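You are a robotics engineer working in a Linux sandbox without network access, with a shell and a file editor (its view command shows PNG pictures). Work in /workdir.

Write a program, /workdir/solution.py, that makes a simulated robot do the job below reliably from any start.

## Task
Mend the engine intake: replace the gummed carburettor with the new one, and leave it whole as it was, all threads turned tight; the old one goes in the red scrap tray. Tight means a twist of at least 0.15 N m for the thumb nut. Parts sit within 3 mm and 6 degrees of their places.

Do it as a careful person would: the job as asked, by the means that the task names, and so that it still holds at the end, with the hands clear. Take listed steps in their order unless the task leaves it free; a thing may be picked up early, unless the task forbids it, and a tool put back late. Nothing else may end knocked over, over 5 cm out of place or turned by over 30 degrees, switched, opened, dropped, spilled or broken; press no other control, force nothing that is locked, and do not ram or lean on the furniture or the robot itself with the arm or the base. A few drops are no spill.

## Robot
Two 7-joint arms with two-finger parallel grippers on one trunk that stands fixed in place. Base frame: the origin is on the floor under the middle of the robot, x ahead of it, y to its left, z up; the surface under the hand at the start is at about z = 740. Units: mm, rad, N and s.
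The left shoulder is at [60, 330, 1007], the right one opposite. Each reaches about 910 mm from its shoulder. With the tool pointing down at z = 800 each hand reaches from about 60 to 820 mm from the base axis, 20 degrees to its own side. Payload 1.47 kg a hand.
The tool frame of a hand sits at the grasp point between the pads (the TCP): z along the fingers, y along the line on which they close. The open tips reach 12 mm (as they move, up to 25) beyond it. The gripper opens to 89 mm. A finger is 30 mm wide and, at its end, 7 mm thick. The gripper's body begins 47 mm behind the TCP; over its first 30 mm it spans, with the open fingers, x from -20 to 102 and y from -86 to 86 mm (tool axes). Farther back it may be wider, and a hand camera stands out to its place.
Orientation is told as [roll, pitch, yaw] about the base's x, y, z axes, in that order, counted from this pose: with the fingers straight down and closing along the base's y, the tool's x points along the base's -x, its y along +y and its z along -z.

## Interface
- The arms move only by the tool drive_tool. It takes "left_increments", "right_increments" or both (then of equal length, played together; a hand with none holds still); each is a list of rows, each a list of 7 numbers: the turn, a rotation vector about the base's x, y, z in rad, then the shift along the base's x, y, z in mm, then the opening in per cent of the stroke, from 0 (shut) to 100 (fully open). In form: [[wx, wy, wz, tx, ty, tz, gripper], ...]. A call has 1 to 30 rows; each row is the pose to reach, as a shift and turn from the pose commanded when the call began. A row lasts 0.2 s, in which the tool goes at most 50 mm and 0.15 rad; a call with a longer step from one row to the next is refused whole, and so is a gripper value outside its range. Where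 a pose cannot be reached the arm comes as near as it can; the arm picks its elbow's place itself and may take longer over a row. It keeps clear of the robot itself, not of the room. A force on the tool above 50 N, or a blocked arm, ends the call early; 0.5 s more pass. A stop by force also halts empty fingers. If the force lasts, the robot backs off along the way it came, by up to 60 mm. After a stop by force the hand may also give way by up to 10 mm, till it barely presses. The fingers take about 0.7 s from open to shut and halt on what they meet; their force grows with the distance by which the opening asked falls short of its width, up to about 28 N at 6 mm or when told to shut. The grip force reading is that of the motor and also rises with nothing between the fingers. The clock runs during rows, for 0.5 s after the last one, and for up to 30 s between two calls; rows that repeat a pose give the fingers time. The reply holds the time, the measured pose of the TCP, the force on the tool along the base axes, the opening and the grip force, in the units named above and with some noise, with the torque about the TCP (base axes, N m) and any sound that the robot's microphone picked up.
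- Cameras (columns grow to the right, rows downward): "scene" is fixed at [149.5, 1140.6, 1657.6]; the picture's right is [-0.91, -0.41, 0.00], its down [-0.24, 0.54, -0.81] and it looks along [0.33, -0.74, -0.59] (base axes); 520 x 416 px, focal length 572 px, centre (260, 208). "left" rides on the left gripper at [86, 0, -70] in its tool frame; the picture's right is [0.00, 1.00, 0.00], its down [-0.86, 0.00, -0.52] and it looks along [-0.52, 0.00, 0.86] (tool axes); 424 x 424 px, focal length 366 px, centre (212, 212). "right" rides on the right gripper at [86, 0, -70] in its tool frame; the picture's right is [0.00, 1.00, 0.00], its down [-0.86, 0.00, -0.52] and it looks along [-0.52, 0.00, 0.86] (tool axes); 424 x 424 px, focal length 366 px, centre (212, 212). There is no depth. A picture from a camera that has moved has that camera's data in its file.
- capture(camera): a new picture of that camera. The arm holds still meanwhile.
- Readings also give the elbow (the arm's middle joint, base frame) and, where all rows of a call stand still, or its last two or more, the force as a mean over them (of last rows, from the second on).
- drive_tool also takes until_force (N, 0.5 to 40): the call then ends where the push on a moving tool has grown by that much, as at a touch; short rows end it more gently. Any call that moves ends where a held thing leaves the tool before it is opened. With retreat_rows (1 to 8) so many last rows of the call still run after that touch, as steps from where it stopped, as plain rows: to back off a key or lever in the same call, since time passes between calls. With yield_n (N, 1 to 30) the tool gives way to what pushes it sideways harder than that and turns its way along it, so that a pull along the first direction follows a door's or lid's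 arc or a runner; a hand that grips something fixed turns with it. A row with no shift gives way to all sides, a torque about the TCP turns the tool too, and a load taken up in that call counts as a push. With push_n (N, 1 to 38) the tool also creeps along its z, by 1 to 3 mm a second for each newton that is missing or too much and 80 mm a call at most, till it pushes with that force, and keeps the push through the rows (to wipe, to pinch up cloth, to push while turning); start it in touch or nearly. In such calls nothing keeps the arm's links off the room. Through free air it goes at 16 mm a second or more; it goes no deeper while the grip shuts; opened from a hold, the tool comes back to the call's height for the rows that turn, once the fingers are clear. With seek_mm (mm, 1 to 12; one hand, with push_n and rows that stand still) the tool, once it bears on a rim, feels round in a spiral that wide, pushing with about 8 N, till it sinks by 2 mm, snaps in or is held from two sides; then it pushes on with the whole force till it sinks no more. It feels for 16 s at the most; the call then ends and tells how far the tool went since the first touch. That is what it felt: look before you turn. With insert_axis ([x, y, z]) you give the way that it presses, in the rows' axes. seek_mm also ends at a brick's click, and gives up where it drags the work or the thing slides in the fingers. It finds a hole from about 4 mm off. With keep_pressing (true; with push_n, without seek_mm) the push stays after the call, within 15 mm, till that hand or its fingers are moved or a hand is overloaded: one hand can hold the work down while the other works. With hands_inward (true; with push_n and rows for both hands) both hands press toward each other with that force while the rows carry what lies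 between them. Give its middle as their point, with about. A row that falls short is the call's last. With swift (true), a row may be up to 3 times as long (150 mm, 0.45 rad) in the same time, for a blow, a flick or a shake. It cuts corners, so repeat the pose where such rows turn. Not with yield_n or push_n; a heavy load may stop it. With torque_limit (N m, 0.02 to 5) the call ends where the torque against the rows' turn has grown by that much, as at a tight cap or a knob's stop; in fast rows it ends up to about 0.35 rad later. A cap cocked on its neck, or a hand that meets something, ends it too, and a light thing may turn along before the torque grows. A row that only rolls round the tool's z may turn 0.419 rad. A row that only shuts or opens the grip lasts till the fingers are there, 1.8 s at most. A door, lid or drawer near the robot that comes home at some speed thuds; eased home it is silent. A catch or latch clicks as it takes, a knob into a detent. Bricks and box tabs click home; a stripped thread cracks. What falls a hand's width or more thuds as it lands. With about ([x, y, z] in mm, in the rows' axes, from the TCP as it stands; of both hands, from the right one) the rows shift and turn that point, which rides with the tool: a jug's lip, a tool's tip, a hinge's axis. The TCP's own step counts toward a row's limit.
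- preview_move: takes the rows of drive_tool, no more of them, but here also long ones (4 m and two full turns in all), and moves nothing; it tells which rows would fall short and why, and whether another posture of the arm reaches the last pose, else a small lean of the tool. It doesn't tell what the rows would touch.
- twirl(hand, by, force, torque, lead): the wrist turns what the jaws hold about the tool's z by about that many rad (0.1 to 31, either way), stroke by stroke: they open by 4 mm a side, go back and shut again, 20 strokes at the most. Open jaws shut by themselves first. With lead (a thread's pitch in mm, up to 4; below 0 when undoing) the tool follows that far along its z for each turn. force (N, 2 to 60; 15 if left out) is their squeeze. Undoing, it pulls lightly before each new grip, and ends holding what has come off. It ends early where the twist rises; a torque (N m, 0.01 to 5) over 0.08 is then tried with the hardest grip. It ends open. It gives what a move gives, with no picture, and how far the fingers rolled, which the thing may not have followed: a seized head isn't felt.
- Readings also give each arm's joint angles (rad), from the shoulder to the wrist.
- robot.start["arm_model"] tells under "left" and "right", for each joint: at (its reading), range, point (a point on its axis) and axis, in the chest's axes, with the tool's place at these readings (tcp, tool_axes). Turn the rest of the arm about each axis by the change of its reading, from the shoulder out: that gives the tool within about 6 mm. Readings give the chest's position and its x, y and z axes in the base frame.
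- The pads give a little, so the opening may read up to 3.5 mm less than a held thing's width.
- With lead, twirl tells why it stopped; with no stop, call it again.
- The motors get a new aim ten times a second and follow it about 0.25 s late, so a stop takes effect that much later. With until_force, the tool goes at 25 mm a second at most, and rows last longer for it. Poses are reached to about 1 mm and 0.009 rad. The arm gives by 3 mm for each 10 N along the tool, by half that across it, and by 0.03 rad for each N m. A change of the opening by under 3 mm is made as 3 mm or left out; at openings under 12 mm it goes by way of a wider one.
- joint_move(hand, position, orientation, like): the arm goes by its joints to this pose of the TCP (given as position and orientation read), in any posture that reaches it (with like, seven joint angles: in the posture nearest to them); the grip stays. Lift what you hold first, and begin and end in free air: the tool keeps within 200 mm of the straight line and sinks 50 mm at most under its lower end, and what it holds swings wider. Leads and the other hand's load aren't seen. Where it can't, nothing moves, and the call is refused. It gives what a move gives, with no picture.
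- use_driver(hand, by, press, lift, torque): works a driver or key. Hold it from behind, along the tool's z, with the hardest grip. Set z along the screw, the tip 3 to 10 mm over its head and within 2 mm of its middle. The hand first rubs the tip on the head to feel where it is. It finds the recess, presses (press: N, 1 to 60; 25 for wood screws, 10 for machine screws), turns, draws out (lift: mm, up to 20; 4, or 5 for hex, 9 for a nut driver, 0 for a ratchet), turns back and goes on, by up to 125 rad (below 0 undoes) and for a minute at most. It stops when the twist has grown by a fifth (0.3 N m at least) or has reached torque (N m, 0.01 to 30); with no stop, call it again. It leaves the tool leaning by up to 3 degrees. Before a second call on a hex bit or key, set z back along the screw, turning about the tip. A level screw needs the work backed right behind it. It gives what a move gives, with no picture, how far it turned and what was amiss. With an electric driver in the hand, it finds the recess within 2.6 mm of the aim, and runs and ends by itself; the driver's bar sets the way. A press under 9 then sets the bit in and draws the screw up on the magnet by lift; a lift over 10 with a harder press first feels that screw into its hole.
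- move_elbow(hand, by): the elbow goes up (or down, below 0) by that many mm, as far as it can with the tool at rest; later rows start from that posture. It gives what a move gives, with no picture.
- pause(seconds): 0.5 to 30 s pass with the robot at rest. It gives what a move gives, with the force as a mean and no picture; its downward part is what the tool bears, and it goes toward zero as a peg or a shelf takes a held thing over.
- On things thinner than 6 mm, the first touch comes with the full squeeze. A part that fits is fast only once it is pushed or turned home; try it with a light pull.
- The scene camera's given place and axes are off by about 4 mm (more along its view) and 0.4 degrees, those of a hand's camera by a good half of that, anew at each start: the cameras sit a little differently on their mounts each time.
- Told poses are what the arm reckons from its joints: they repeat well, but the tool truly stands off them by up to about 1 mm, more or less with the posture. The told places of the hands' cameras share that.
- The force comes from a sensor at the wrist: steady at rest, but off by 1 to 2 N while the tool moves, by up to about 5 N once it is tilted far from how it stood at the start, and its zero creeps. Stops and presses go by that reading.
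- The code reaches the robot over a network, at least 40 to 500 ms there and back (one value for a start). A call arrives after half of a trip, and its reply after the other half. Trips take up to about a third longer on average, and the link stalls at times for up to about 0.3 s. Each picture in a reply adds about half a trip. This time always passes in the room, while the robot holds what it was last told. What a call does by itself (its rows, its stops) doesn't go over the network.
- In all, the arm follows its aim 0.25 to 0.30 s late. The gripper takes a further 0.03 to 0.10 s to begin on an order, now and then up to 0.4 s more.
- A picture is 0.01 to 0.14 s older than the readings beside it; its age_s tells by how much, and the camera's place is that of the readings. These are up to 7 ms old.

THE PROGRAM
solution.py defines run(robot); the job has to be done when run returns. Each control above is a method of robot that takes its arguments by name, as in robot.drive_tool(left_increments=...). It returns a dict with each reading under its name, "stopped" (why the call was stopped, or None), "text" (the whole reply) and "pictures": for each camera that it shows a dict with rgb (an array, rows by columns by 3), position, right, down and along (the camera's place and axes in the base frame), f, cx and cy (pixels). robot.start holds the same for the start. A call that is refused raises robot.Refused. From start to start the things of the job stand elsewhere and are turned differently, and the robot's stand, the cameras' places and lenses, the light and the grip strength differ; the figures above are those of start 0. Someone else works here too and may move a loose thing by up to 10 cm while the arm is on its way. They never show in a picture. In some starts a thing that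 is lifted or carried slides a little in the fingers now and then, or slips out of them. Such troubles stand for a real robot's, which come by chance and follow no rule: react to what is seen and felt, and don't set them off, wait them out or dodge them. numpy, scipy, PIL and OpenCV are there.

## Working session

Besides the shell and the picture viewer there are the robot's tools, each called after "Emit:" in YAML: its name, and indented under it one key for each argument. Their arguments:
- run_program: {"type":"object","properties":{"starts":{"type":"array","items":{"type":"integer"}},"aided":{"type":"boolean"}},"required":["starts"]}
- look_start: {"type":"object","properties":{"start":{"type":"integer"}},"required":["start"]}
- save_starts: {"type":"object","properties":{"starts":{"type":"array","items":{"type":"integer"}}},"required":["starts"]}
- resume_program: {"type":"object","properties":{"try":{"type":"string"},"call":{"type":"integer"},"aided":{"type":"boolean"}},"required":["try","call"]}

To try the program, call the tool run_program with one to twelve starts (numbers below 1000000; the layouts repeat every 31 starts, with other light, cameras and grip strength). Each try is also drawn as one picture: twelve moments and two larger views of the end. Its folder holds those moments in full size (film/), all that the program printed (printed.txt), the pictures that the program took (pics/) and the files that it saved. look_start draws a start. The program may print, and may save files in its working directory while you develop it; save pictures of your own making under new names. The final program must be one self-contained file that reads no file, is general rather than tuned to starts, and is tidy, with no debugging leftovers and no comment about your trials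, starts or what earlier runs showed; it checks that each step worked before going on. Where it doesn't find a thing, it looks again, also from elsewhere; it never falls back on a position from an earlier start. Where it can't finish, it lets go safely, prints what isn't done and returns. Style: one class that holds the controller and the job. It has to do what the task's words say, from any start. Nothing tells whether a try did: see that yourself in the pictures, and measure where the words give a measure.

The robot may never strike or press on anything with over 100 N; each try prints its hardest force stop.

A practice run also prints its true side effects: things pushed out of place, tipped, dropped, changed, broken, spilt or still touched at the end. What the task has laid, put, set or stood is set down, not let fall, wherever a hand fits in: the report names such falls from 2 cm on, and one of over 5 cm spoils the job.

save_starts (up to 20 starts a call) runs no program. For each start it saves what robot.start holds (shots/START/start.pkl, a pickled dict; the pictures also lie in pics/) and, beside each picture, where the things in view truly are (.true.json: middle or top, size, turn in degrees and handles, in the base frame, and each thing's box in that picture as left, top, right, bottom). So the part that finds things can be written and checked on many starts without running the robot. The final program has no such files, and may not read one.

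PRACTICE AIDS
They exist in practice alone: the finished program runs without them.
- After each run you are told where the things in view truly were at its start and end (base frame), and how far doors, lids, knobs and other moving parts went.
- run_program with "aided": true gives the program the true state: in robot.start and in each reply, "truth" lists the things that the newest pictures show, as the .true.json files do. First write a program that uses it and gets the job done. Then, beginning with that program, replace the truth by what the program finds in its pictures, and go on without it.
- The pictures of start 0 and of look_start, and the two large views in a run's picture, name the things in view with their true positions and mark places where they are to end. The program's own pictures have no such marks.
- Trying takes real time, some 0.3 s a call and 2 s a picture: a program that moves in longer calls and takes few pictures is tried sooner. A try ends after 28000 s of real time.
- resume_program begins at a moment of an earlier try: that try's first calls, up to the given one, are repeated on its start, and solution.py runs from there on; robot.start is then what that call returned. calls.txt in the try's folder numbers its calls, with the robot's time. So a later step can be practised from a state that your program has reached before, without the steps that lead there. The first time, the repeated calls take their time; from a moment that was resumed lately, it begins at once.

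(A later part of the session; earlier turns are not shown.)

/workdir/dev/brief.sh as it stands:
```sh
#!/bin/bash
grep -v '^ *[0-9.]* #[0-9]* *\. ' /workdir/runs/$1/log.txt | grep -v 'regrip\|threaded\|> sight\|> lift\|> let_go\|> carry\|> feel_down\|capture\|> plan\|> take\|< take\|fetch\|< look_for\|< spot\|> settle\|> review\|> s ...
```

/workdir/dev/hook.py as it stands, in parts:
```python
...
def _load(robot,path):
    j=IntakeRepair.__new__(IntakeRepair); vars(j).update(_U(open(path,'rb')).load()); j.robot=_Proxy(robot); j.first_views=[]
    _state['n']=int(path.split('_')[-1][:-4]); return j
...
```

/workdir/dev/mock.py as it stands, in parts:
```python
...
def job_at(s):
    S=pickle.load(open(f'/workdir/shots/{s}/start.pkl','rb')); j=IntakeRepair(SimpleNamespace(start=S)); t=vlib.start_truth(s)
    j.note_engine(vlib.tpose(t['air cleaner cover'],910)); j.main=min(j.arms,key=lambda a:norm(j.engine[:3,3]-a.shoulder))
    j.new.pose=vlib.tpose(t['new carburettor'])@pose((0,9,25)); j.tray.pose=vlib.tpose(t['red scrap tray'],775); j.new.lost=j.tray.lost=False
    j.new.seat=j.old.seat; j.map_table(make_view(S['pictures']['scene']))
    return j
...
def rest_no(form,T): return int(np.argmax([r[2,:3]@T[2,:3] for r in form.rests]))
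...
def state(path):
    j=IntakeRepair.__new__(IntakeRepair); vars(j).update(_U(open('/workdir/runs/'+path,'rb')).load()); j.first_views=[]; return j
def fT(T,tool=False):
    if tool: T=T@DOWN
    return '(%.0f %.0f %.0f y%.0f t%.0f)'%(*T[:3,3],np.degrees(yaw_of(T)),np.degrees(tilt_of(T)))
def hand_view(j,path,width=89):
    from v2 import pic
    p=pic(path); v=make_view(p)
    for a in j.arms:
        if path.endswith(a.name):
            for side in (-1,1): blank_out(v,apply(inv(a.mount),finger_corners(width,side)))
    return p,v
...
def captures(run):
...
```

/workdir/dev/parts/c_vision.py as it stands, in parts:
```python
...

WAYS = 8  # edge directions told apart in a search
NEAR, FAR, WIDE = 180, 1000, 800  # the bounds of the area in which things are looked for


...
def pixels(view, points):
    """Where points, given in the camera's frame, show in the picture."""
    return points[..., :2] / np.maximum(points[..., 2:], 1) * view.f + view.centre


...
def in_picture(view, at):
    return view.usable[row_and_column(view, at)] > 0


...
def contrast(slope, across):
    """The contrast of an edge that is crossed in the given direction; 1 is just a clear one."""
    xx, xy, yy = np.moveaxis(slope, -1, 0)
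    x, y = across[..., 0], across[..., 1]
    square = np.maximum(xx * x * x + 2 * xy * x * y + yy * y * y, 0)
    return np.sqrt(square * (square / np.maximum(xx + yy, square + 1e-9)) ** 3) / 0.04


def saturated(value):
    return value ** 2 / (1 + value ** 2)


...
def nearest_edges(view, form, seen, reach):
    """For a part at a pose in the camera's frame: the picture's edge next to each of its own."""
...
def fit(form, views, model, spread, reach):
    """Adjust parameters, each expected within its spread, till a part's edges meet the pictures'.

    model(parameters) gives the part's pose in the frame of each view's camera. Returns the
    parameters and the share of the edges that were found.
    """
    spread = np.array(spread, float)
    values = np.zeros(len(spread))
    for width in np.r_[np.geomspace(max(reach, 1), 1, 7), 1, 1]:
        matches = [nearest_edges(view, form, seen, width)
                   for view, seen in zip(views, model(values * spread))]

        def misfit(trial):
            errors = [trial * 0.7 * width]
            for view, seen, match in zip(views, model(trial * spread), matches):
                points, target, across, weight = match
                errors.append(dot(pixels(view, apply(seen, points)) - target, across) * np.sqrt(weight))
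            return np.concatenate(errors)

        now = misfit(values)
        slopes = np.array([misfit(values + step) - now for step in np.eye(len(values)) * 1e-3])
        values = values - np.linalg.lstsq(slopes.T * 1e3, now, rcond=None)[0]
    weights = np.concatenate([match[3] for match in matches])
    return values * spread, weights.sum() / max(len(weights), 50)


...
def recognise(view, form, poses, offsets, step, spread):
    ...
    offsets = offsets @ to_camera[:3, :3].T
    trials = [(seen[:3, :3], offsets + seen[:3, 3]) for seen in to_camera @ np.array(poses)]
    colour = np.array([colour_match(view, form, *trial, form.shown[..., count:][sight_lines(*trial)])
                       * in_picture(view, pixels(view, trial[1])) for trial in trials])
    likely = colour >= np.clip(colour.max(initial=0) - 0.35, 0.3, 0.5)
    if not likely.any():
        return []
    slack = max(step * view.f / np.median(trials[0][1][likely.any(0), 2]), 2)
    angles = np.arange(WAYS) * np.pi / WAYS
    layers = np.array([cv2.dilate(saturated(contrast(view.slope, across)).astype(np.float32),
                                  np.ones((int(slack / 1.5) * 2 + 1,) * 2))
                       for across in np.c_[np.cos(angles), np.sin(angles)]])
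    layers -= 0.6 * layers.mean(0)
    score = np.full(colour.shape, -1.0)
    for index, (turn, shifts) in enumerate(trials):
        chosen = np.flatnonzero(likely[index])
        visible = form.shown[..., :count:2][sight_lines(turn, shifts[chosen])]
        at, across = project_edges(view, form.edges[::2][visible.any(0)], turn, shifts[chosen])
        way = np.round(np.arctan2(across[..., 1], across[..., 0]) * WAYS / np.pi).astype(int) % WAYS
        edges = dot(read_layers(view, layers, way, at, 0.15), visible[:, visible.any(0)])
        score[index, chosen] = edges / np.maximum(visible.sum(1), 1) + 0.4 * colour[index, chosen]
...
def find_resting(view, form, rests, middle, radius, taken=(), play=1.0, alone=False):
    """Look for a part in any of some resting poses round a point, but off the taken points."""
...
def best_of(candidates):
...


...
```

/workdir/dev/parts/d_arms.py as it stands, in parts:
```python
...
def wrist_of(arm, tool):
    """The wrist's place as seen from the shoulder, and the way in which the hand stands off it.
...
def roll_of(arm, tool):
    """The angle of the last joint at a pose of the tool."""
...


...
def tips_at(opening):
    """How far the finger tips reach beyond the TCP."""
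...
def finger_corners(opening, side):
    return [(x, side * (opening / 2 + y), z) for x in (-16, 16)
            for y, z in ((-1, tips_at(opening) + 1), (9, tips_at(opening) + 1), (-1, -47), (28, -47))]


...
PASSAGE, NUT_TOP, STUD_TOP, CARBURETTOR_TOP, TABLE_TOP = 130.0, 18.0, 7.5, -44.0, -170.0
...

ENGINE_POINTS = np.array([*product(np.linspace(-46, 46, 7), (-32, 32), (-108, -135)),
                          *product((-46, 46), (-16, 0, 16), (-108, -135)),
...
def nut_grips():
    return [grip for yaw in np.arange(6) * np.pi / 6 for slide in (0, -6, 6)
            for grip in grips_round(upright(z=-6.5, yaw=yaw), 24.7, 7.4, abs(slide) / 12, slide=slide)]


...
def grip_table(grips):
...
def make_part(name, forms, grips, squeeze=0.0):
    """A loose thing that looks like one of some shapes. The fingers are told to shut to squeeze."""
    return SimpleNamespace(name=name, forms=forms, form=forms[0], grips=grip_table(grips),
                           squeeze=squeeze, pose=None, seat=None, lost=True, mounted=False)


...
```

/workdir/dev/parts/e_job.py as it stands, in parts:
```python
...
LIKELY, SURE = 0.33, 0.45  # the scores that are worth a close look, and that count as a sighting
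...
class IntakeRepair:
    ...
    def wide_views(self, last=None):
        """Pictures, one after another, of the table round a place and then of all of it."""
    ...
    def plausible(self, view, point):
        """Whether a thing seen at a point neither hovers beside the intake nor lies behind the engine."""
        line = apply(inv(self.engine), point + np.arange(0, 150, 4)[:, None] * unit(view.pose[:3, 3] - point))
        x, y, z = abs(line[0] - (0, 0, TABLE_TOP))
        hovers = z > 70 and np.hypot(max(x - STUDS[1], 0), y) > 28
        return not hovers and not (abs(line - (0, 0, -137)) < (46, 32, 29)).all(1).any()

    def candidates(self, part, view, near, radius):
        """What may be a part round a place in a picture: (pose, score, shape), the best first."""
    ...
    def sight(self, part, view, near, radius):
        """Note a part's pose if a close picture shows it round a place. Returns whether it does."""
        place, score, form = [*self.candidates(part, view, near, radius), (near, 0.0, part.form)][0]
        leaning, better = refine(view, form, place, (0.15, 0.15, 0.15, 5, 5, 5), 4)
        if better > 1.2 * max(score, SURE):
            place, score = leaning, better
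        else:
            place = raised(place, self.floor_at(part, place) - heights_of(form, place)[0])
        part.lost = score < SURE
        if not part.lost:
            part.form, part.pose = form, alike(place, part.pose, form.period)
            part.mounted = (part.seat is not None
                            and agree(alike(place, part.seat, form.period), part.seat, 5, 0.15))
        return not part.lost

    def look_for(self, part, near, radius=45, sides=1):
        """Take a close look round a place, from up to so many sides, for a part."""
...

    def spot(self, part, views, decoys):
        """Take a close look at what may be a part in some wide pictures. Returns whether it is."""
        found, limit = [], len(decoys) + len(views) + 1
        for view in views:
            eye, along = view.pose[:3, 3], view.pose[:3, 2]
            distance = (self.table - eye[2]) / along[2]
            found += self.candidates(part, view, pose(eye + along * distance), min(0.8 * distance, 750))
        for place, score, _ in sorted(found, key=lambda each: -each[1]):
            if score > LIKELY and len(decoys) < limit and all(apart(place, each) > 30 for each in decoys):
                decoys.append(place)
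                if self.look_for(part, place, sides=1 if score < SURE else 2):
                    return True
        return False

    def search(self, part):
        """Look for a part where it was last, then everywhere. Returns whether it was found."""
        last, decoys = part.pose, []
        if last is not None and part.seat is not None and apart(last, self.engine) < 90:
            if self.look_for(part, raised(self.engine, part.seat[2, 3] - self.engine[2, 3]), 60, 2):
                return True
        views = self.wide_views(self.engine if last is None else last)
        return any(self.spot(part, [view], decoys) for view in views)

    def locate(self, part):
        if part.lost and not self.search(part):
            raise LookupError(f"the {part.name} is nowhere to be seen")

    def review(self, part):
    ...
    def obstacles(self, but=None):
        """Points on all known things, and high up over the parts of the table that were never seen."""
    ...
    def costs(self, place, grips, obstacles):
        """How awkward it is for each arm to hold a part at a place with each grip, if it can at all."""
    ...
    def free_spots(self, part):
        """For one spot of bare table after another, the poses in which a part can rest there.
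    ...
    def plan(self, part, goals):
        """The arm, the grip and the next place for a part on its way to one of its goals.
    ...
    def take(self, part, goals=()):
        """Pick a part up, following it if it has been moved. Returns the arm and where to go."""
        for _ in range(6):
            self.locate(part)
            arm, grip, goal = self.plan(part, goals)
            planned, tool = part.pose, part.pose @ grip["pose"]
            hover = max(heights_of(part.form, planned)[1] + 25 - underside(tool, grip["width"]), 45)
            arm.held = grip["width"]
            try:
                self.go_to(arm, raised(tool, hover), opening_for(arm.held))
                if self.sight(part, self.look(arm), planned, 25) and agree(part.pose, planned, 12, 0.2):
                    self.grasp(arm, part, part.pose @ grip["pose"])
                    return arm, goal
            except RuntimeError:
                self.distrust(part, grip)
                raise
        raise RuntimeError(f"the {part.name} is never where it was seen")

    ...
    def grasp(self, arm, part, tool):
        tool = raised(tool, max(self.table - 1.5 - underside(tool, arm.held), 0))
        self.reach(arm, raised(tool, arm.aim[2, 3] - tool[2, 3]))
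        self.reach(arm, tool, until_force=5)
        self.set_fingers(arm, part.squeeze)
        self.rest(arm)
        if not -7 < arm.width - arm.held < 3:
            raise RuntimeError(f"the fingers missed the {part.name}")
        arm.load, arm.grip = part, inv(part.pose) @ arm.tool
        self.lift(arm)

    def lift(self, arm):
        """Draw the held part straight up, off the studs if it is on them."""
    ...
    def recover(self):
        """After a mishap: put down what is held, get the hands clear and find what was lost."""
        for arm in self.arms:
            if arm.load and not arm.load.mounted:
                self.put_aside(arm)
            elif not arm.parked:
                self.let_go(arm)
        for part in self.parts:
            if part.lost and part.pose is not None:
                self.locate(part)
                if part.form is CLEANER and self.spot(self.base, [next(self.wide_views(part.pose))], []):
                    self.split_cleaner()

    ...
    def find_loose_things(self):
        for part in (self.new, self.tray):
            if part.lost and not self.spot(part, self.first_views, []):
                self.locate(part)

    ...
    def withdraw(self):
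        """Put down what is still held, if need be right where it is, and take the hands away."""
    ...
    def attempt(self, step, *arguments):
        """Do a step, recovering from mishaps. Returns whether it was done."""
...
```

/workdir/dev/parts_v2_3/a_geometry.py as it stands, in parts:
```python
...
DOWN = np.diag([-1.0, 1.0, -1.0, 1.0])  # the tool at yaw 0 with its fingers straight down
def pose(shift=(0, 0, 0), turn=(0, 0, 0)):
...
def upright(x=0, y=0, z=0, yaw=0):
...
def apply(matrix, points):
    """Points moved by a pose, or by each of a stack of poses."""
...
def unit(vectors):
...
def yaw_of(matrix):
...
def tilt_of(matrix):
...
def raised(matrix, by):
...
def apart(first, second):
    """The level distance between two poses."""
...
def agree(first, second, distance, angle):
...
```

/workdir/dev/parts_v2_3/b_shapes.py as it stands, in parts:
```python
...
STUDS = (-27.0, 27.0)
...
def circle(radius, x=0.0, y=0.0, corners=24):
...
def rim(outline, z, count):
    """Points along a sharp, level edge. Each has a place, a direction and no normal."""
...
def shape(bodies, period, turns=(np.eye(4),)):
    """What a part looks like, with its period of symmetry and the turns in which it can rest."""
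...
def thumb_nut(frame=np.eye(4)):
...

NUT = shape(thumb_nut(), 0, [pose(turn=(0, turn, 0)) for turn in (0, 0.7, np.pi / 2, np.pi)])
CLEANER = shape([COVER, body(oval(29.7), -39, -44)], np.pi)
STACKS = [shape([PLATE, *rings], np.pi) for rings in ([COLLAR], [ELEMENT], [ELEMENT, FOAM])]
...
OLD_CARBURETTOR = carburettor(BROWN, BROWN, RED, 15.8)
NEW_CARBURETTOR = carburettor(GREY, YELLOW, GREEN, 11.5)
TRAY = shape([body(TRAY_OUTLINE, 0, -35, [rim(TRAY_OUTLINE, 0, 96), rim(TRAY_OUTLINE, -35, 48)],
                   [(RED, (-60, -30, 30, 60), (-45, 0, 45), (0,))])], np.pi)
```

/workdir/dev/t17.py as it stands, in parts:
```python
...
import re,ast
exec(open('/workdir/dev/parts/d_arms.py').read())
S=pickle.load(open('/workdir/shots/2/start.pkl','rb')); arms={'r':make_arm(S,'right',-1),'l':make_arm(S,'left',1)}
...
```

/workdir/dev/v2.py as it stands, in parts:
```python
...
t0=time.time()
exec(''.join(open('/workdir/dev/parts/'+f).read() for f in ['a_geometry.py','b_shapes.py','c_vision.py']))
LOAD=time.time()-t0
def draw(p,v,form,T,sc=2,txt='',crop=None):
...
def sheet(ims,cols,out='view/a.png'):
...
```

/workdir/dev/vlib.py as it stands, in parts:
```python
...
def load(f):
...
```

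```bash
cd /workdir/dev && cat > t23.py <<'E'
from mock import *
import collections
from scipy.linalg import eigh
F={'thumb nut':NUT,'new carb':NEW_CARBURETTOR,'gummed':OLD_CARBURETTOR,'tray':TRAY,'air cleaner':CLEANER}
res=collections.defaultdict(list); j=job_at(0)
for run in sorted(glob.glob('/workdir/runs/02[45]_*')):
    run=run.split('/')[-1]
    for path,n,w,L in captures(run):
        if 'start20' in run and n>437: continue
        for l in L:
            if '> sight' in l: name=next((n for n in F if n in l),None)
            if m:=re.search(r'~ cand .*?\((\S+) (\S+) (\S+) y(\S+) t(\S+)\)([\d.]+)/',l): c=m
            if '< sight True' in l and name and float(c[5])<1:
                p,v=hand_view(j,path,w); form=F[name]
                T,s=best_of(find_resting(v,form,[upright(z=float(c[3]))],np.array([float(c[1]),float(c[2])]),15))
                _,_,ac,ww=nearest_edges(v,form,inv(v.pose)@T,1)
                lo=eigh((ac.T*ww)@ac,ac.T@ac)[0][0]
                res[name].append((float(c[6]),s,s*lo/ww.mean()))
                if res[name][-1][2]<0.5: print(run,path[-9:],name,np.round(res[name][-1],2))
for n,r in res.items():
    r=np.array(r); print(n,len(r),*[np.percentile(r[:,k],[0,5,50]) for k in range(3)])
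E
python3 t23.py
```

```text
025_start21 /240_left tray [0.67 0.67 0.48]
025_start65 /036_left new carb [0.55 0.47 0.44]
new carb 51 [0.54 0.59 0.69] [0.47 0.59 0.69] [0.44 0.58 0.67]
tray 45 [0.47 0.61 0.76] [0.57 0.66 0.78] [0.48 0.52 0.72]
thumb nut 44 [0.59 0.62 0.73] [0.58 0.67 0.73] [0.57 0.63 0.71]
air cleaner 44 [0.72 0.76 0.83] [0.72 0.77 0.83] [0.7  0.71 0.78]
gummed 65 [0.53 0.57 0.67] [0.54 0.6  0.68] [0.54 0.56 0.64]
```

```bash
cd /workdir/dev && cat > t22.py <<'E'
from mock import *
from v2 import pic,sheet,draw
j=job_at(0); ims=[]
for path,n,w,L in captures('025_start65'):
    if path.endswith('036_left'):
        print(''.join(L[:4]))
        for wd in (w,300):
            p,v=hand_view(j,path,wd)
            for T,s in sorted(find_resting(v,NEW_CARBURETTOR,[upright(z=790)],np.array([872,111]),45),key=lambda c:-c[1])[:1]:
                print(fT(T),s); ims.append(draw(p,v,NEW_CARBURETTOR,T,2,'%.2f'%s))
sheet(ims,2,'/workdir/view/a.png')
E
python3 t22.py
```

```text
  69.1 #28    > sight new carburettor view (867.2 106.7 790.1 y167.4 t0.0) 45
  69.1 #28     ~ cand new carburettor (870.2 101.8 790.6 y167.4 t0.0)0.55/0 (877.9 102.4 787.5 y175.6 t0.0)0.36/0 (870.2 101.8 790.6 y-12.5 t0.0)0.34/0 (860.1 109.1 786.8 y139.4 t0.0)0.27/0 0.6s
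  69.1 #28    < sight True (870.2 101.8 790.3 y167.4 t0.0) 
  69.1 #28   < look_for True

(867 104 788 y167 t0) 0.5546970605948752
(867 104 788 y167 t0) 0.543344853897534<string>:595: RuntimeWarning: invalid value encountered in sqrt
<string>:290: RuntimeWarning: invalid value encountered in cast
```

View /workdir/view/a.png

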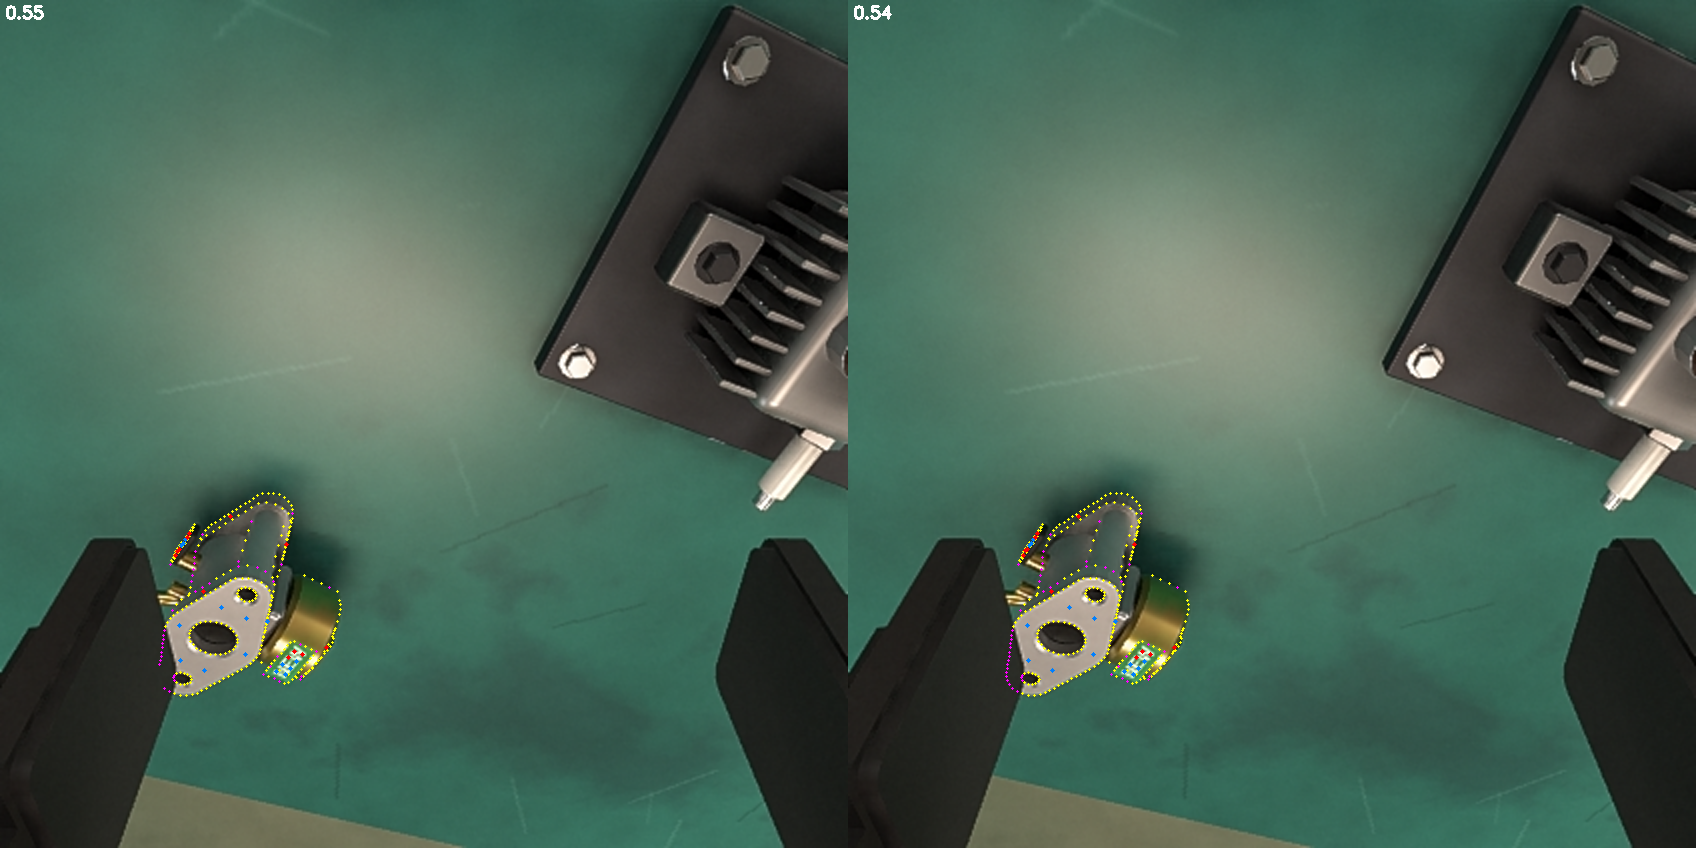

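```bash
cd /workdir/dev && python3 - <<'E'
def sub(f,a,b):
    s=open('parts/'+f).read(); assert s.count(a)==1,(f,a,s.count(a)); open('parts/'+f,'w').write(s.replace(a,b))
sub('d_arms.py','''    return [(x, side * (opening / 2 + y), z) for x in (-16, 16)
            for y, z in ((-1, tips_at(opening) + 1), (9, tips_at(opening) + 1), (-1, -47), (28, -47))]
''','''    """The corners of one finger in the tool's frame, with a margin."""
    return [(x, side * (opening / 2 + y), z) for x in (-17, 17)
            for z, back in ((tips_at(opening) + 2, 10), (-47, 28)) for y in (-3, back)]
''')
sub('c_vision.py','''    weights = np.concatenate([match[3] for match in matches])
    return values * spread, weights.sum() / max(len(weights), 50)
''','''    across, weights = (np.concatenate([match[item] for match in matches]) for item in (2, 3))
    facing = (across @ CROSSINGS.T) ** 2
    shares = weights @ facing / np.maximum(facing.sum(0), 20)
    return values * spread, (shares.mean() + shares.min()) / 2
''')
sub('c_vision.py','''    parameters and the share of the edges that were found.
''','''    parameters and the share of the edges that were found, stressing the direction that does worst.
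''')
sub('c_vision.py','''WAYS = 8  # edge directions told apart in a search
''','''WAYS = 8  # edge directions told apart
CROSSINGS = circle(1, corners=2 * WAYS)[:WAYS]
''')
sub('c_vision.py','''    angles = np.arange(WAYS) * np.pi / WAYS
    layers = np.array([cv2.dilate(saturated(contrast(view.slope, across)).astype(np.float32),
                                  np.ones((int(slack / 1.5) * 2 + 1,) * 2))
                       for across in np.c_[np.cos(angles), np.sin(angles)]])
''','''    layers = np.array([cv2.dilate(saturated(contrast(view.slope, across)).astype(np.float32),
                                  np.ones((int(slack / 1.5) * 2 + 1,) * 2)) for across in CROSSINGS])
''')
sub('e_job.py','''        """Whether a thing seen at a point neither hovers beside the intake nor lies behind the engine."""
        line = apply(inv(self.engine), point + np.arange(0, 150, 4)[:, None] * unit(view.pose[:3, 3] - point))
        x, y, z = abs(line[0] - (0, 0, TABLE_TOP))
        hovers = z > 70 and np.hypot(max(x - STUDS[1], 0), y) > 28
        return not hovers and not (abs(line - (0, 0, -137)) < (46, 32, 29)).all(1).any()
''','''        """Whether a thing seen at a point neither hovers beside the intake nor is hidden by the engine."""
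        line = point + np.arange(0, 150, 4)[:, None] * unit(view.pose[:3, 3] - point)
        line = abs(apply(inv(self.engine @ upright(z=TABLE_TOP)), line))
        x, y, height = line[0]
        hovers = height > 70 and np.hypot(max(x - STUDS[1], 0), y) > 28
        return not hovers and not (line[:, None] < ENGINE_BLOCKS).all(2).any()
''')
sub('d_arms.py','''ENGINE_POINTS = ''','''ENGINE_BLOCKS = np.array([(46, 32, 62), (70, 13, 30)])  # head and clamps: half length, half width, height
ENGINE_POINTS = ''')
E
cat > t21.py <<'E'
from mock import *
# nut search on the pictures of 025_start20 after the slip
j=state('025_start20/state_437.pkl'); nut=j.nuts[0]; true=np.array([337,32]); seenp=[]
for f,n,w,L in captures('025_start20'):
    if n<440 or n>900: continue
    p,v=hand_view(j,f,w); eye,along=v.pose[:3,3],v.pose[:3,2]
    if any(agree(v.pose,p,15,0.1) for p in seenp): continue
    seenp.append(v.pose)
    at=pixels(v,apply(inv(v.pose),np.r_[true,749]))
    if (len(seenp)%2)!=int(sys.argv[1]): continue
    d=(j.table-eye[2])/along[2]; t0=time.time()
    c=j.candidates(nut,v,pose(eye+along*d),min(0.8*d,750))
    print(f[-9:],'IN ' if in_picture(v,at) else 'out','z%.0f'%eye[2],*[('*' if norm(T[:2,3]-true)<15 else '')+fT(T)+'%.2f'%s for T,s,_ in c[:3] if s>0.33],'%.1fs'%(time.time()-t0),flush=True)
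    if eye[2]<1200:
        c=[x for x in j.candidates(nut,v,raised(j.engine,18),60) if x[1]>0.3]
        print('      top',*[fT(T)+'%.2f'%s for T,s,_ in c[:3]]) if c else 0
E
(python3 t21.py 0 > /tmp/a0.txt 2>&1 &); python3 t21.py 1; sleep 8; cat /tmp/a0.txt
```

```text
/496_left IN  z1112 *(335 31 740 y14 t180)0.82 *(335 31 740 y14 t180)0.81 *(340 32 758 y-2 t0)0.71 1.6s
/509_left out z1111 (622 0 740 y-169 t180)0.42 (622 0 740 y-169 t180)0.42 1.8s
/533_left IN  z1055 (619 157 758 y174 t90)0.40 (622 1 746 y0 t180)0.39 (622 159 746 y0 t180)0.39 1.6s
/551_left out z1055 (557 128 758 y5 t0)0.37 (625 159 740 y-166 t180)0.36 (625 159 740 y-166 t180)0.36 0.9s
/594_left IN  z1048 (621 -1 740 y3 t180)0.39 (621 -0 740 y4 t180)0.38 (618 159 753 y180 t90)0.35 2.7s
/664_left out z1049 (587 32 758 y4 t0)0.44 (592 34 758 y3 t0)0.44 (621 160 740 y-11 t180)0.42 2.1s
/671_left IN  z1110 *(338 33 740 y90 t180)0.81 *(338 33 740 y90 t180)0.81 *(339 32 759 y-12 t0)0.70 1.9s
/679_left out z1110 0.5s
688_right out z1111 (965 -144 758 y-9 t0)0.52 (769 -225 758 y22 t0)0.41 0.9s
696_right out z1110 (240 -613 758 y-10 t0)0.35 (243 -609 758 y-4 t0)0.35 (239 -614 740 y0 t180)0.33 1.5s
/725_left out z1110 (686 -37 764 y-11 t0)0.49 (520 9 764 y95 t40)0.48 (618 158 758 y-85 t90)0.43 1.3s
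/736_left out z1110 (868 -198 758 y14 t0)0.44 (660 69 752 y-178 t90)0.38 (627 164 758 y47 t40)0.36 0.6s
749_right out z1110 (943 -164 758 y3 t0)0.51 (940 -164 740 y143 t180)0.48 (951 -168 740 y153 t180)0.47 0.7s
/759_left out z944 0.4s
772_right out z946 (763 -145 740 y-24 t180)0.35 (686 -32 752 y14 t90)0.34 0.9s
782_right out z946 (814 18 758 y-9 t0)0.39 (624 -4 759 y-88 t40)0.39 (623 -0 739 y139 t180)0.38 0.5s
792_right out z1110 (732 -45 758 y-7 t0)0.46 (733 -23 758 y19 t0)0.42 (879 -110 740 y90 t180)0.38 1.2s
/803_left IN  z1049 *(335 31 740 y0 t180)0.80 *(335 31 740 y0 t180)0.80 *(342 27 758 y-83 t40)0.62 1.9s
/828_left out z871 0.5s
848_right out z944 (753 9 740 y-17 t180)0.38 (622 -1 740 y0 t180)0.38 (623 -1 758 y-24 t0)0.37 0.6s
/860_left out z1110 (622 -2 740 y166 t180)0.41 (629 44 753 y9 t90)0.40 1.0s
/500_left out z1054 (700 -39 741 y0 t180)0.44 (710 -45 758 y10 t0)0.42 (695 -35 758 y8 t0)0.37 1.0s
/514_left out z1064 (711 -40 758 y2 t0)0.46 (701 -34 740 y178 t180)0.44 (554 31 740 y166 t180)0.39 1.2s
/542_left out z1055 (699 -39 740 y-7 t180)0.43 (694 -37 759 y-8 t0)0.42 (705 -43 758 y8 t0)0.40 1.4s
/576_left out z1044 (710 -47 758 y2 t0)0.44 (706 -45 758 y-7 t0)0.44 (700 -42 741 y0 t180)0.40 1.0s
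/659_left out z1110 (521 2 746 y41 t180)0.43 (618 157 758 y-81 t90)0.42 (525 6 764 y15 t0)0.38 1.3s
667_scene IN  z1595 (894 758 758 y-4 t0)0.43 (892 757 758 y57 t40)0.41 (893 760 758 y72 t40)0.40 1.4s
/675_left out z1110 (520 162 743 y4 t180)0.58 (520 162 743 y4 t180)0.58 (521 166 762 y94 t40)0.34 1.2s
/683_left out z1110 (522 159 739 y-178 t180)0.47 (522 159 739 y-178 t180)0.47 (699 -33 740 y180 t180)0.46 1.2s
692_right out z1110 (911 -366 740 y90 t180)0.59 (912 -365 759 y12 t0)0.49 (915 -367 740 y124 t180)0.47 1.0s
700_right IN  z1110 *(336 32 740 y14 t180)0.89 *(336 32 740 y14 t180)0.89 *(337 33 759 y1 t0)0.75 1.5s
/729_left out z951 0.6s
742_right out z945 (768 -104 758 y11 t0)0.46 (807 -7 758 y-11 t0)0.42 (769 -119 758 y19 t0)0.40 0.8s
/754_left out z944 0.5s
/766_left out z1110 (628 162 758 y31 t40)0.37 (626 164 758 y77 t40)0.35 (632 156 752 y1 t90)0.34 1.0s
777_right out z946 1.0s
787_right out z885 (622 1 739 y7 t180)0.42 (624 1 740 y27 t180)0.39 (623 1 739 y27 t180)0.37 1.0s
/798_left out z1044 (621 146 764 y-25 t40)0.41 (617 152 764 y60 t40)0.35 (615 144 765 y-102 t40)0.34 1.8s
/823_left out z860 0.7s
/843_left out z1109 (517 1 758 y170 t40)0.44 (517 1 758 y175 t40)0.44 (595 33 740 y-90 t180)0.40 1.1s
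854_right out z913 (793 82 758 y-9 t0)0.42 0.6s
```

```bash
cd /workdir/dev && python3 - <<'E'
def sub(f,a,b):
    s=open('parts/'+f).read(); assert s.count(a)==1,(f,a,s.count(a)); open('parts/'+f,'w').write(s.replace(a,b))
sub('d_arms.py','''squeeze=squeeze, pose=None, seat=None, lost=True, mounted=False)''','''squeeze=squeeze, pose=None, seat=None, lost=True, mounted=False, checked=[])''')
sub('e_job.py','''    def spot(self, part, views, decoys):
        """Take a close look at what may be a part in some wide pictures. Returns whether it is."""
        found, limit = [], len(decoys) + len(views) + 1
''','''    def spot(self, part, views):
        """Take a close look at what may be a part in some wide pictures. Returns whether it is."""
        found, checked = [], part.checked
        limit = len(checked) + len(views) + 1
''')
sub('e_job.py','''            if score > LIKELY and len(decoys) < limit and all(apart(place, each) > 30 for each in decoys):
                decoys.append(place)
''','''            if score > LIKELY and len(checked) < limit and all(apart(place, each) > 30 for each in checked):
                checked.append(place)
''')
sub('e_job.py','''        last, decoys = part.pose, []
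''','''        last = part.pose
''')
sub('e_job.py','''        return any(self.spot(part, [view], decoys) for view in views)

    def locate(self, part):
        if part.lost and not self.search(part):
            raise LookupError(f"the {part.name} is nowhere to be seen")
''','''        return any(self.spot(part, [view]) for view in views)

    def locate(self, part):
        """Find a part that is lost. A second search goes back to the places already checked."""
        if part.lost and not self.search(part):
            part.checked = []
            if not self.search(part):
                raise LookupError(f"the {part.name} is nowhere to be seen")
''')
sub('e_job.py','''        if not part.lost:
            self.look_for(part, part.pose)
        self.locate(part)
''','''        if not part.lost:
            part.checked = []
            self.look_for(part, part.pose)
        self.locate(part)
''')
sub('e_job.py','''        for _ in range(6):
            self.locate(part)
''','''        part.checked = []
        for _ in range(6):
            self.locate(part)
''')
sub('e_job.py','''        arm.load, arm.grip = part, inv(part.pose) @ arm.tool
        self.lift(arm)
''','''        arm.load, arm.grip, part.checked = part, inv(part.pose) @ arm.tool, []
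        self.lift(arm)
''')
sub('e_job.py','[next(self.wide_views(part.pose))], []):','[next(self.wide_views(part.pose))]):')
sub('e_job.py','self.spot(part, self.first_views, [])','self.spot(part, self.first_views)')
E
cat x13.py; cat > x15.py <<'E'
def run(robot):
    j=_load(robot,'/workdir/runs/025_start20/state_437.pkl')
    for p in j.parts: p.checked=[]
    try:
        j.recover()
        ok=all(j.attempt(*s) for s in [(j.screw_on,j.nuts[0]),(j.screw_on,j.nuts[1]),(j.inspect,)])
        j.withdraw(); print(ok)
    except Exception: _tb.print_exc(file=_log); print(_tb.format_exc()[-600:])
E
python3 build.py hook.py x15.py; sed -n '435,440p' ../runs/025_start20/calls.txt | cut -c1-150
```

```text
def run(robot):
    S=_pk.load(open('/workdir/shots/3/start.pkl','rb')); P=_Proxy(robot); P.start=S
    j=IntakeRepair(P); j.note(robot.start)
    for a in j.arms: a.aim=a.tool
    j.arms[0].parked=True; j.main=j.arms[0]
    j.note_engine(upright(679.7,269.9,909.5,np.pi/2)); j.new.seat=j.old.seat; j.surveyed=True
    R=np.radians
    for p,T in ((j.new,upright(868.8,101.8,789.5,R(167))),(j.tray,upright(605.5,-103.1,774.5,R(99))),(j.old,upright(596.4,-104.1,793.5,R(99.3))),(j.nuts[0],upright(500.1,190.9,757.5)),(j.nuts[1],upright(580.3,80.8,757.5)),(j.cleaner,upright(449.5,79.9,783.5,R(149.8)))):
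        p.pose,p.lost,p.mounted=T,False,False
    j.bare|=norm(CELLS-(420,-90),axis=2)<130
    j.bare|=norm(CELLS-(800,150),axis=2)<200
    try:
        arm,goal=j.take(j.new,[j.new.seat]); j.look(arm); j.set_down(arm,goal)
    except Exception: _tb.print_exc(file=_log)
1647 lines
435 750.7 s drive_tool
436 756.0 s drive_tool
437 758.6 s drive_tool
438 759.7 s drive_tool
439 761.1 s drive_tool
440 762.0 s drive_tool
```

Emit:
resume_program:
  try: "025_start20"
  call: 437

```text
start 20: the program ran to its end; ended at 1260 s after 158 calls; force stops 0; side effects: none; picture: runs/027_start20/film.png
truly, at the start (base frame, mm): heat insulator middle [570.0, 80.0, 809.0], turned -90.0 degrees; new carburettor middle [709.0, 229.0, 765.0], turned -30.0 degrees; filter base middle [570.0, 80.0, 874.0], turned -90.0 degrees; air cleaner cover middle [570.0, 80.0, 891.0], turned -90.0 degrees; thumb nut middle [570.0, 107.0, 919.0], turned -90.0 degrees; thumb nut middle [570.0, 53.0, 919.0], turned -90.0 degrees; gummed carburettor middle [561.0, 80.0, 841.0], turned -90.0 degrees; red scrap tray top [436.0, 361.0, 744.0], turned -60.0 degrees
truly, at the end (base frame, mm): thumb nut middle [389.0, -9.0, 749.0], turned -54.0 degrees; thumb nut middle [337.0, 32.0, 749.0], turned 171.0 degrees; gummed carburettor middle [439.0, 366.0, 769.0], turned -58.0 degrees; scrap tray middle [436.0, 361.0, 757.0], turned -60.0 degrees
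Trouble: no hand can take the first thumb nut where it has to go.
Trouble: no hand can take the first thumb nut where it has to go.
Trouble: no hand can take the first thumb nut where it has to go.
Trouble: no hand can take the first thumb nut where it has to go.
Trouble: no hand can take the first thumb nut where it has to go.
Trouble: no hand can take the first thumb nut where it has to go.
Trouble: no hand can take the first thumb nut where it has to go.
Trouble: no hand can take the first thumb nut where it has to go.
Trouble: no hand can take the first thumb nut where it has to go.
Trouble: no hand can take the first thumb nut where it has to go.
False
```

```bash
cd /workdir && dev/brief.sh 027_start20 220 | head -30
```

```text
   0.0 #437 > recover
 761.1 #439  > search first nut
 761.1 #439   > look_for first nut (571.1 80.9 928.1 y89.8 t0.0) 60 2
 765.4 #444     ~ cand first nut 0.6s
 765.4 #444    < sight False (492.3 82.1 932.8 y58.9 t0.4) 
 770.5 #448     ~ cand first nut 0.6s
 770.5 #448    < sight False (492.3 82.1 932.8 y58.9 t0.4) 
 774.3 #452    ~ cand first nut (337.0 34.2 740.2 y-90.0 t180.0)0.76/0 (337.0 34.2 740.2 y-90.0 t180.0)0.76/0 (340.3 31.3 758.0 y13.6 t0.0)0.56/0 (342.2 27.3 758.4 y-65.7 t40.1)0.55/0 1.7s
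 774.3 #452    > look_for first nut (337.0 34.2 740.2 y-90.0 t180.0)
 780.9 #456      ~ cand first nut (337.5 32.3 740.9 y0.0 t180.0)0.80/0 (337.5 32.3 740.8 y0.0 t180.0)0.80/0 (337.4 31.0 757.4 y13.9 t0.0)0.64/0 (337.5 31.0 757.4 y18.2 t0.0)0.63/0 0.4s
 780.9 #456     < sight True (337.5 32.3 740.1 y0.0 t180.0) 
 780.9 #456  < search True
 780.9 #456 > screw_on first nut
 780.9 #456  > start_nut first nut
 780.9 #456      > survey
 780.9 #456       > look_at_scene
 814.4 #459       < look_at_scene view
 851.5 #492      !! plan no hand can take the first nut where it has to go
 851.5 #492     !! take no hand can take the first nut where it has to go
 851.5 #492   !! start_nut no hand can take the first nut where it has to go
 851.5 #492  !! screw_on no hand can take the first nut where it has to go
 851.5 #492 > recover
 853.1 #494  > search first nut
 860.6 #499    ~ cand first nut (337.6 33.7 740.3 y90.0 t180.0)0.83/0 (337.6 33.7 740.3 y90.0 t180.0)0.83/0 (337.5 32.5 758.4 y3.1 t0.0)0.70/0 (337.5 32.5 758.4 y3.1 t0.0)0.70/0 1.4s
 860.6 #499    > look_for first nut (337.6 33.7 740.3 y90.0 t180.0)
 867.6 #503      ~ cand first nut (336.1 32.3 740.3 y-26.6 t180.0)0.84/0 (336.1 32.3 740.3 y-26.6 t180.0)0.84/0 (337.8 32.4 757.5 y30.3 t0.0)0.55/0 (337.7 32.4 757.4 y26.1 t0.0)0.54/0 0.4s
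 867.6 #503     < sight True (336.1 32.3 740.1 y-90.0 t180.0) 
 867.6 #503  < search True
 867.6 #503 > screw_on first nut
 867.6 #503  > start_nut first nut
```

```bash
cd /workdir/dev && ls ../runs/027_start20/*.pkl | head -3; cat > t24.py <<'E'
from mock import *
j=state('027_start20/state_492.pkl'); nut=j.nuts[0]; nut.lost=False; print(fT(nut.pose))
ob=j.obstacles(but=nut); c=j.costs(nut.pose,nut.grips,ob); T=nut.pose@nut.grips['pose']
for a,row in zip(j.arms,c):
    ok=row<np.inf; til=np.degrees(tilt_of(T@DOWN)).round(); print(a.name,{t:round(row[til==t].min(),1) for t in sorted(set(til[ok]))})
for k,stops in zip(range(8),j.free_spots(nut)):
    print('spot',stops[0][:2,3])
    for r in range(4):
        cs=np.array([j.costs(s,nut.grips,ob) for s in stops[12*r:12*r+12]])
        til=np.degrees(tilt_of(np.array(stops[12*r:12*r+12])[:,None]@nut.grips['pose']@DOWN)).round()
        m=cs.min(1); print('  rest',r,{int(t):round(float(m[til==t].min()),1) for t in sorted(set(til[m<np.inf]))})
    if k==2: break
E
python3 t24.py
```

```text
../runs/027_start20/state_437.pkl
../runs/027_start20/state_456.pkl
../runs/027_start20/state_492.pkl
(337 32 740 y0 t180)
left {np.float64(0.0): np.float64(0.9), np.float64(10.0): np.float64(3.3), np.float64(20.0): np.float64(5.0)}
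right {np.float64(0.0): np.float64(0.9), np.float64(10.0): np.float64(3.3), np.float64(20.0): np.float64(5.0)}
spot [380. 120.]
  rest 0 {0: 0.0, 10: 0.4, 20: 1.5, 30: 2.5}
  rest 1 {0: 0.0, 10: 0.4, 20: 1.0, 30: 2.5}
  rest 2 {0: 0.0, 10: 0.4, 20: 1.0, 30: 2.4}
  rest 3 {0: 0.9, 10: 3.3, 20: 5.0}
spot [620. 270.]
  rest 0 {0: 0.0, 10: 0.4, 20: 1.5, 30: 2.8}
  rest 1 {0: 0.0, 10: 0.4, 20: 1.0, 30: 2.7, 40: 8.2}
  rest 2 {0: 0.0, 10: 0.4, 20: 1.0, 30: 2.7, 40: 8.2}
  rest 3 {0: 0.9, 10: 3.3, 20: 5.0}
spot [670. 250.]
  rest 0 {0: 0.0, 10: 0.4, 20: 2.3, 30: 4.4}
  rest 1 {0: 0.0, 10: 0.4, 20: 1.8, 30: 4.4}
  rest 2 {0: 0.0, 10: 0.4, 20: 1.7, 30: 4.3}
  rest 3 {0: 0.9, 10: 3.3, 20: 5.8}
```

```bash
cd /workdir/dev && python3 - <<'E'
def sub(f,a,b):
    s=open('parts/'+f).read(); assert s.count(a)==1,(f,a,s.count(a)); open('parts/'+f,'w').write(s.replace(a,b))
sub('b_shapes.py','''NUT = shape(thumb_nut(), 0, [pose(turn=(0, turn, 0)) for turn in (0, 0.7, np.pi / 2, np.pi)])
''','''# A nut rests upright, leaning, on its rim or upside down. Set down at 1.95 rad, it settles on its rim.
NUT = shape(thumb_nut(), 0, [pose(turn=(0, turn, 0)) for turn in (0, 0.7, np.pi / 2, 1.95, np.pi)])
''')
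sub('d_arms.py','''for slide in (0, -6, 6)
''','''for slide in (0, -9, 9)
''')
E
cat > t24.py <<'E'
from mock import *
j=state('027_start20/state_492.pkl'); nut=j.nuts[0]; nut.lost=False; nut.grips=grip_table(nut_grips()); P0=nut.pose
def play2(j,p,goals):
    o=''
    for k in range(7):
        try: a,g,goal=j.plan(p,goals)
        except RuntimeError: p.lost=False; return o+' FAIL'
        def d(T):
            w,_=wrist_of(a,T); return '%.0f/roll%.1f/x%.2f'%(np.degrees(tilt_of(T@DOWN))*np.sign(T[2,0]+1e-3),roll_of(a,T),abs(np.cross(unit(w*(1,1,0)),T[:3,2])[2]))
        o+='\n   [%s e%.1f %s > %s r%d %d,%d]'%(a.name[0],g['effort'],d(p.pose@g['pose']),d(goal@g['pose']),rest_no(p.form,goal),*goal[:2,3])
        p.pose=goal
        if any(goal is x for x in goals): return o
        if p.form is NUT and rest_no(NUT,goal)==3: p.pose=upright(*goal[:2,3],j.table,yaw_of(goal@inv(NUT.rests[3])))@NUT.rests[2]
    return o+' LOOP'
if __name__=='__main__':
  for xy in ((337,32),(450,-250),(700,330)):
    nut.pose=upright(*xy,j.table,0.3)@NUT.rests[4]; t0=time.time()
    print(xy,play2(j,nut,[raised(nut.seat,6)]),'%.0fs'%(time.time()-t0),flush=True)
E
python3 t24.py; python3 -c "
import pickle;S=pickle.load(open('/workdir/shots/3/start.pkl','rb'));print(S['arm_model']['left']['range'])"
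```

```text
(337, 32)  FAIL 71s
(450, -250)  FAIL 81s
(700, 330)  FAIL 70s
[[-3.05433, 3.05433], [-2.02458, 2.05949], [-3.05433, 3.05433], [-0.05236, 3.15905], [-3.05433, 3.05433], [-1.65806, 3.10669], [-3.05433, 3.05433]]
```

```bash
cd /workdir/dev && cat > t25.py <<'E'
from mock import *
j=state('027_start20/state_492.pkl'); nut=j.nuts[0]; nut.lost=False; nut.grips=grip_table(nut_grips()); print(fT(nut.pose))
ob=j.obstacles(but=nut)
for k,stops in zip(range(8),j.free_spots(nut)):
    print('spot',stops[0][:2,3])
    for r in (2,3,4):
        cs=np.array([j.costs(s,nut.grips,ob) for s in stops[12*r:12*r+12]])
        T=np.array(stops[12*r:12*r+12])[:,None]@nut.grips['pose']
        til=(np.degrees(tilt_of(T@DOWN))*np.sign(T[...,2,0]+1e-4)).round()
        for a in (0,1):
            m=cs[:,a]; print('  rest',r,a,{int(t):round(float(m[til==t].min()),1) for t in sorted(set(til[m<np.inf]))})
    if k==1: break
E
python3 t25.py
```

```text
(337 32 740 y0 t180)
spot [380. 120.]
  rest 2 0 {-30: 4.4, -20: 1.8, -10: 0.4, 0: 0.0, 10: 1.0, 20: 2.7, 30: 5.1}
  rest 2 1 {-30: 2.6, -20: 1.0, -10: 0.4, 0: 0.0, 10: 0.4, 20: 2.0, 30: 4.8}
  rest 3 0 {-32: 5.1, -28: 5.4, -22: 2.3, -18: 1.6, -12: 0.6, -8: 0.4, -2: 0.1, 2: 0.1, 8: 0.8, 12: 1.3, 18: 2.4, 22: 3.0, 28: 4.2}
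  rest 3 1 {-38: 7.4, -32: 2.9, -28: 2.1, -22: 1.1, -18: 0.9, -12: 0.5, -8: 0.3, -2: 0.1, 2: 0.1, 8: 0.3, 12: 0.7, 18: 1.8, 22: 2.3, 28: 4.0, 32: 5.2}
  rest 4 0 {-30: 9.0, -20: 5.2, -10: 3.0, 0: 0.9, 10: 3.6, 20: 6.0, 30: 8.1}
  rest 4 1 {-30: 5.6, -20: 4.2, -10: 3.0, 0: 0.9, 10: 3.0, 20: 5.3, 30: 7.8}
spot [620. 270.]
  rest 2 0 {-30: 2.8, -20: 1.0, -10: 0.4, 0: 0.0, 10: 0.4, 20: 2.0, 30: 6.2}
  rest 2 1 {-30: 7.7, 30: 6.5, 40: 8.4}
  rest 3 0 {-32: 3.2, -28: 2.4, -22: 1.1, -18: 0.9, -12: 0.5, -8: 0.3, -2: 0.1, 2: 0.1, 8: 0.3, 12: 0.6, 18: 1.8, 22: 2.3, 28: 4.1, 32: 6.5}
  rest 3 1 {-38: 9.9, -32: 7.9, -28: 7.2, 28: 5.7, 32: 6.6, 38: 7.5}
  rest 4 0 {-30: 5.9, -20: 4.2, -10: 3.0, 0: 0.9, 10: 3.0, 20: 5.3, 30: 9.2}
  rest 4 1 {}
```

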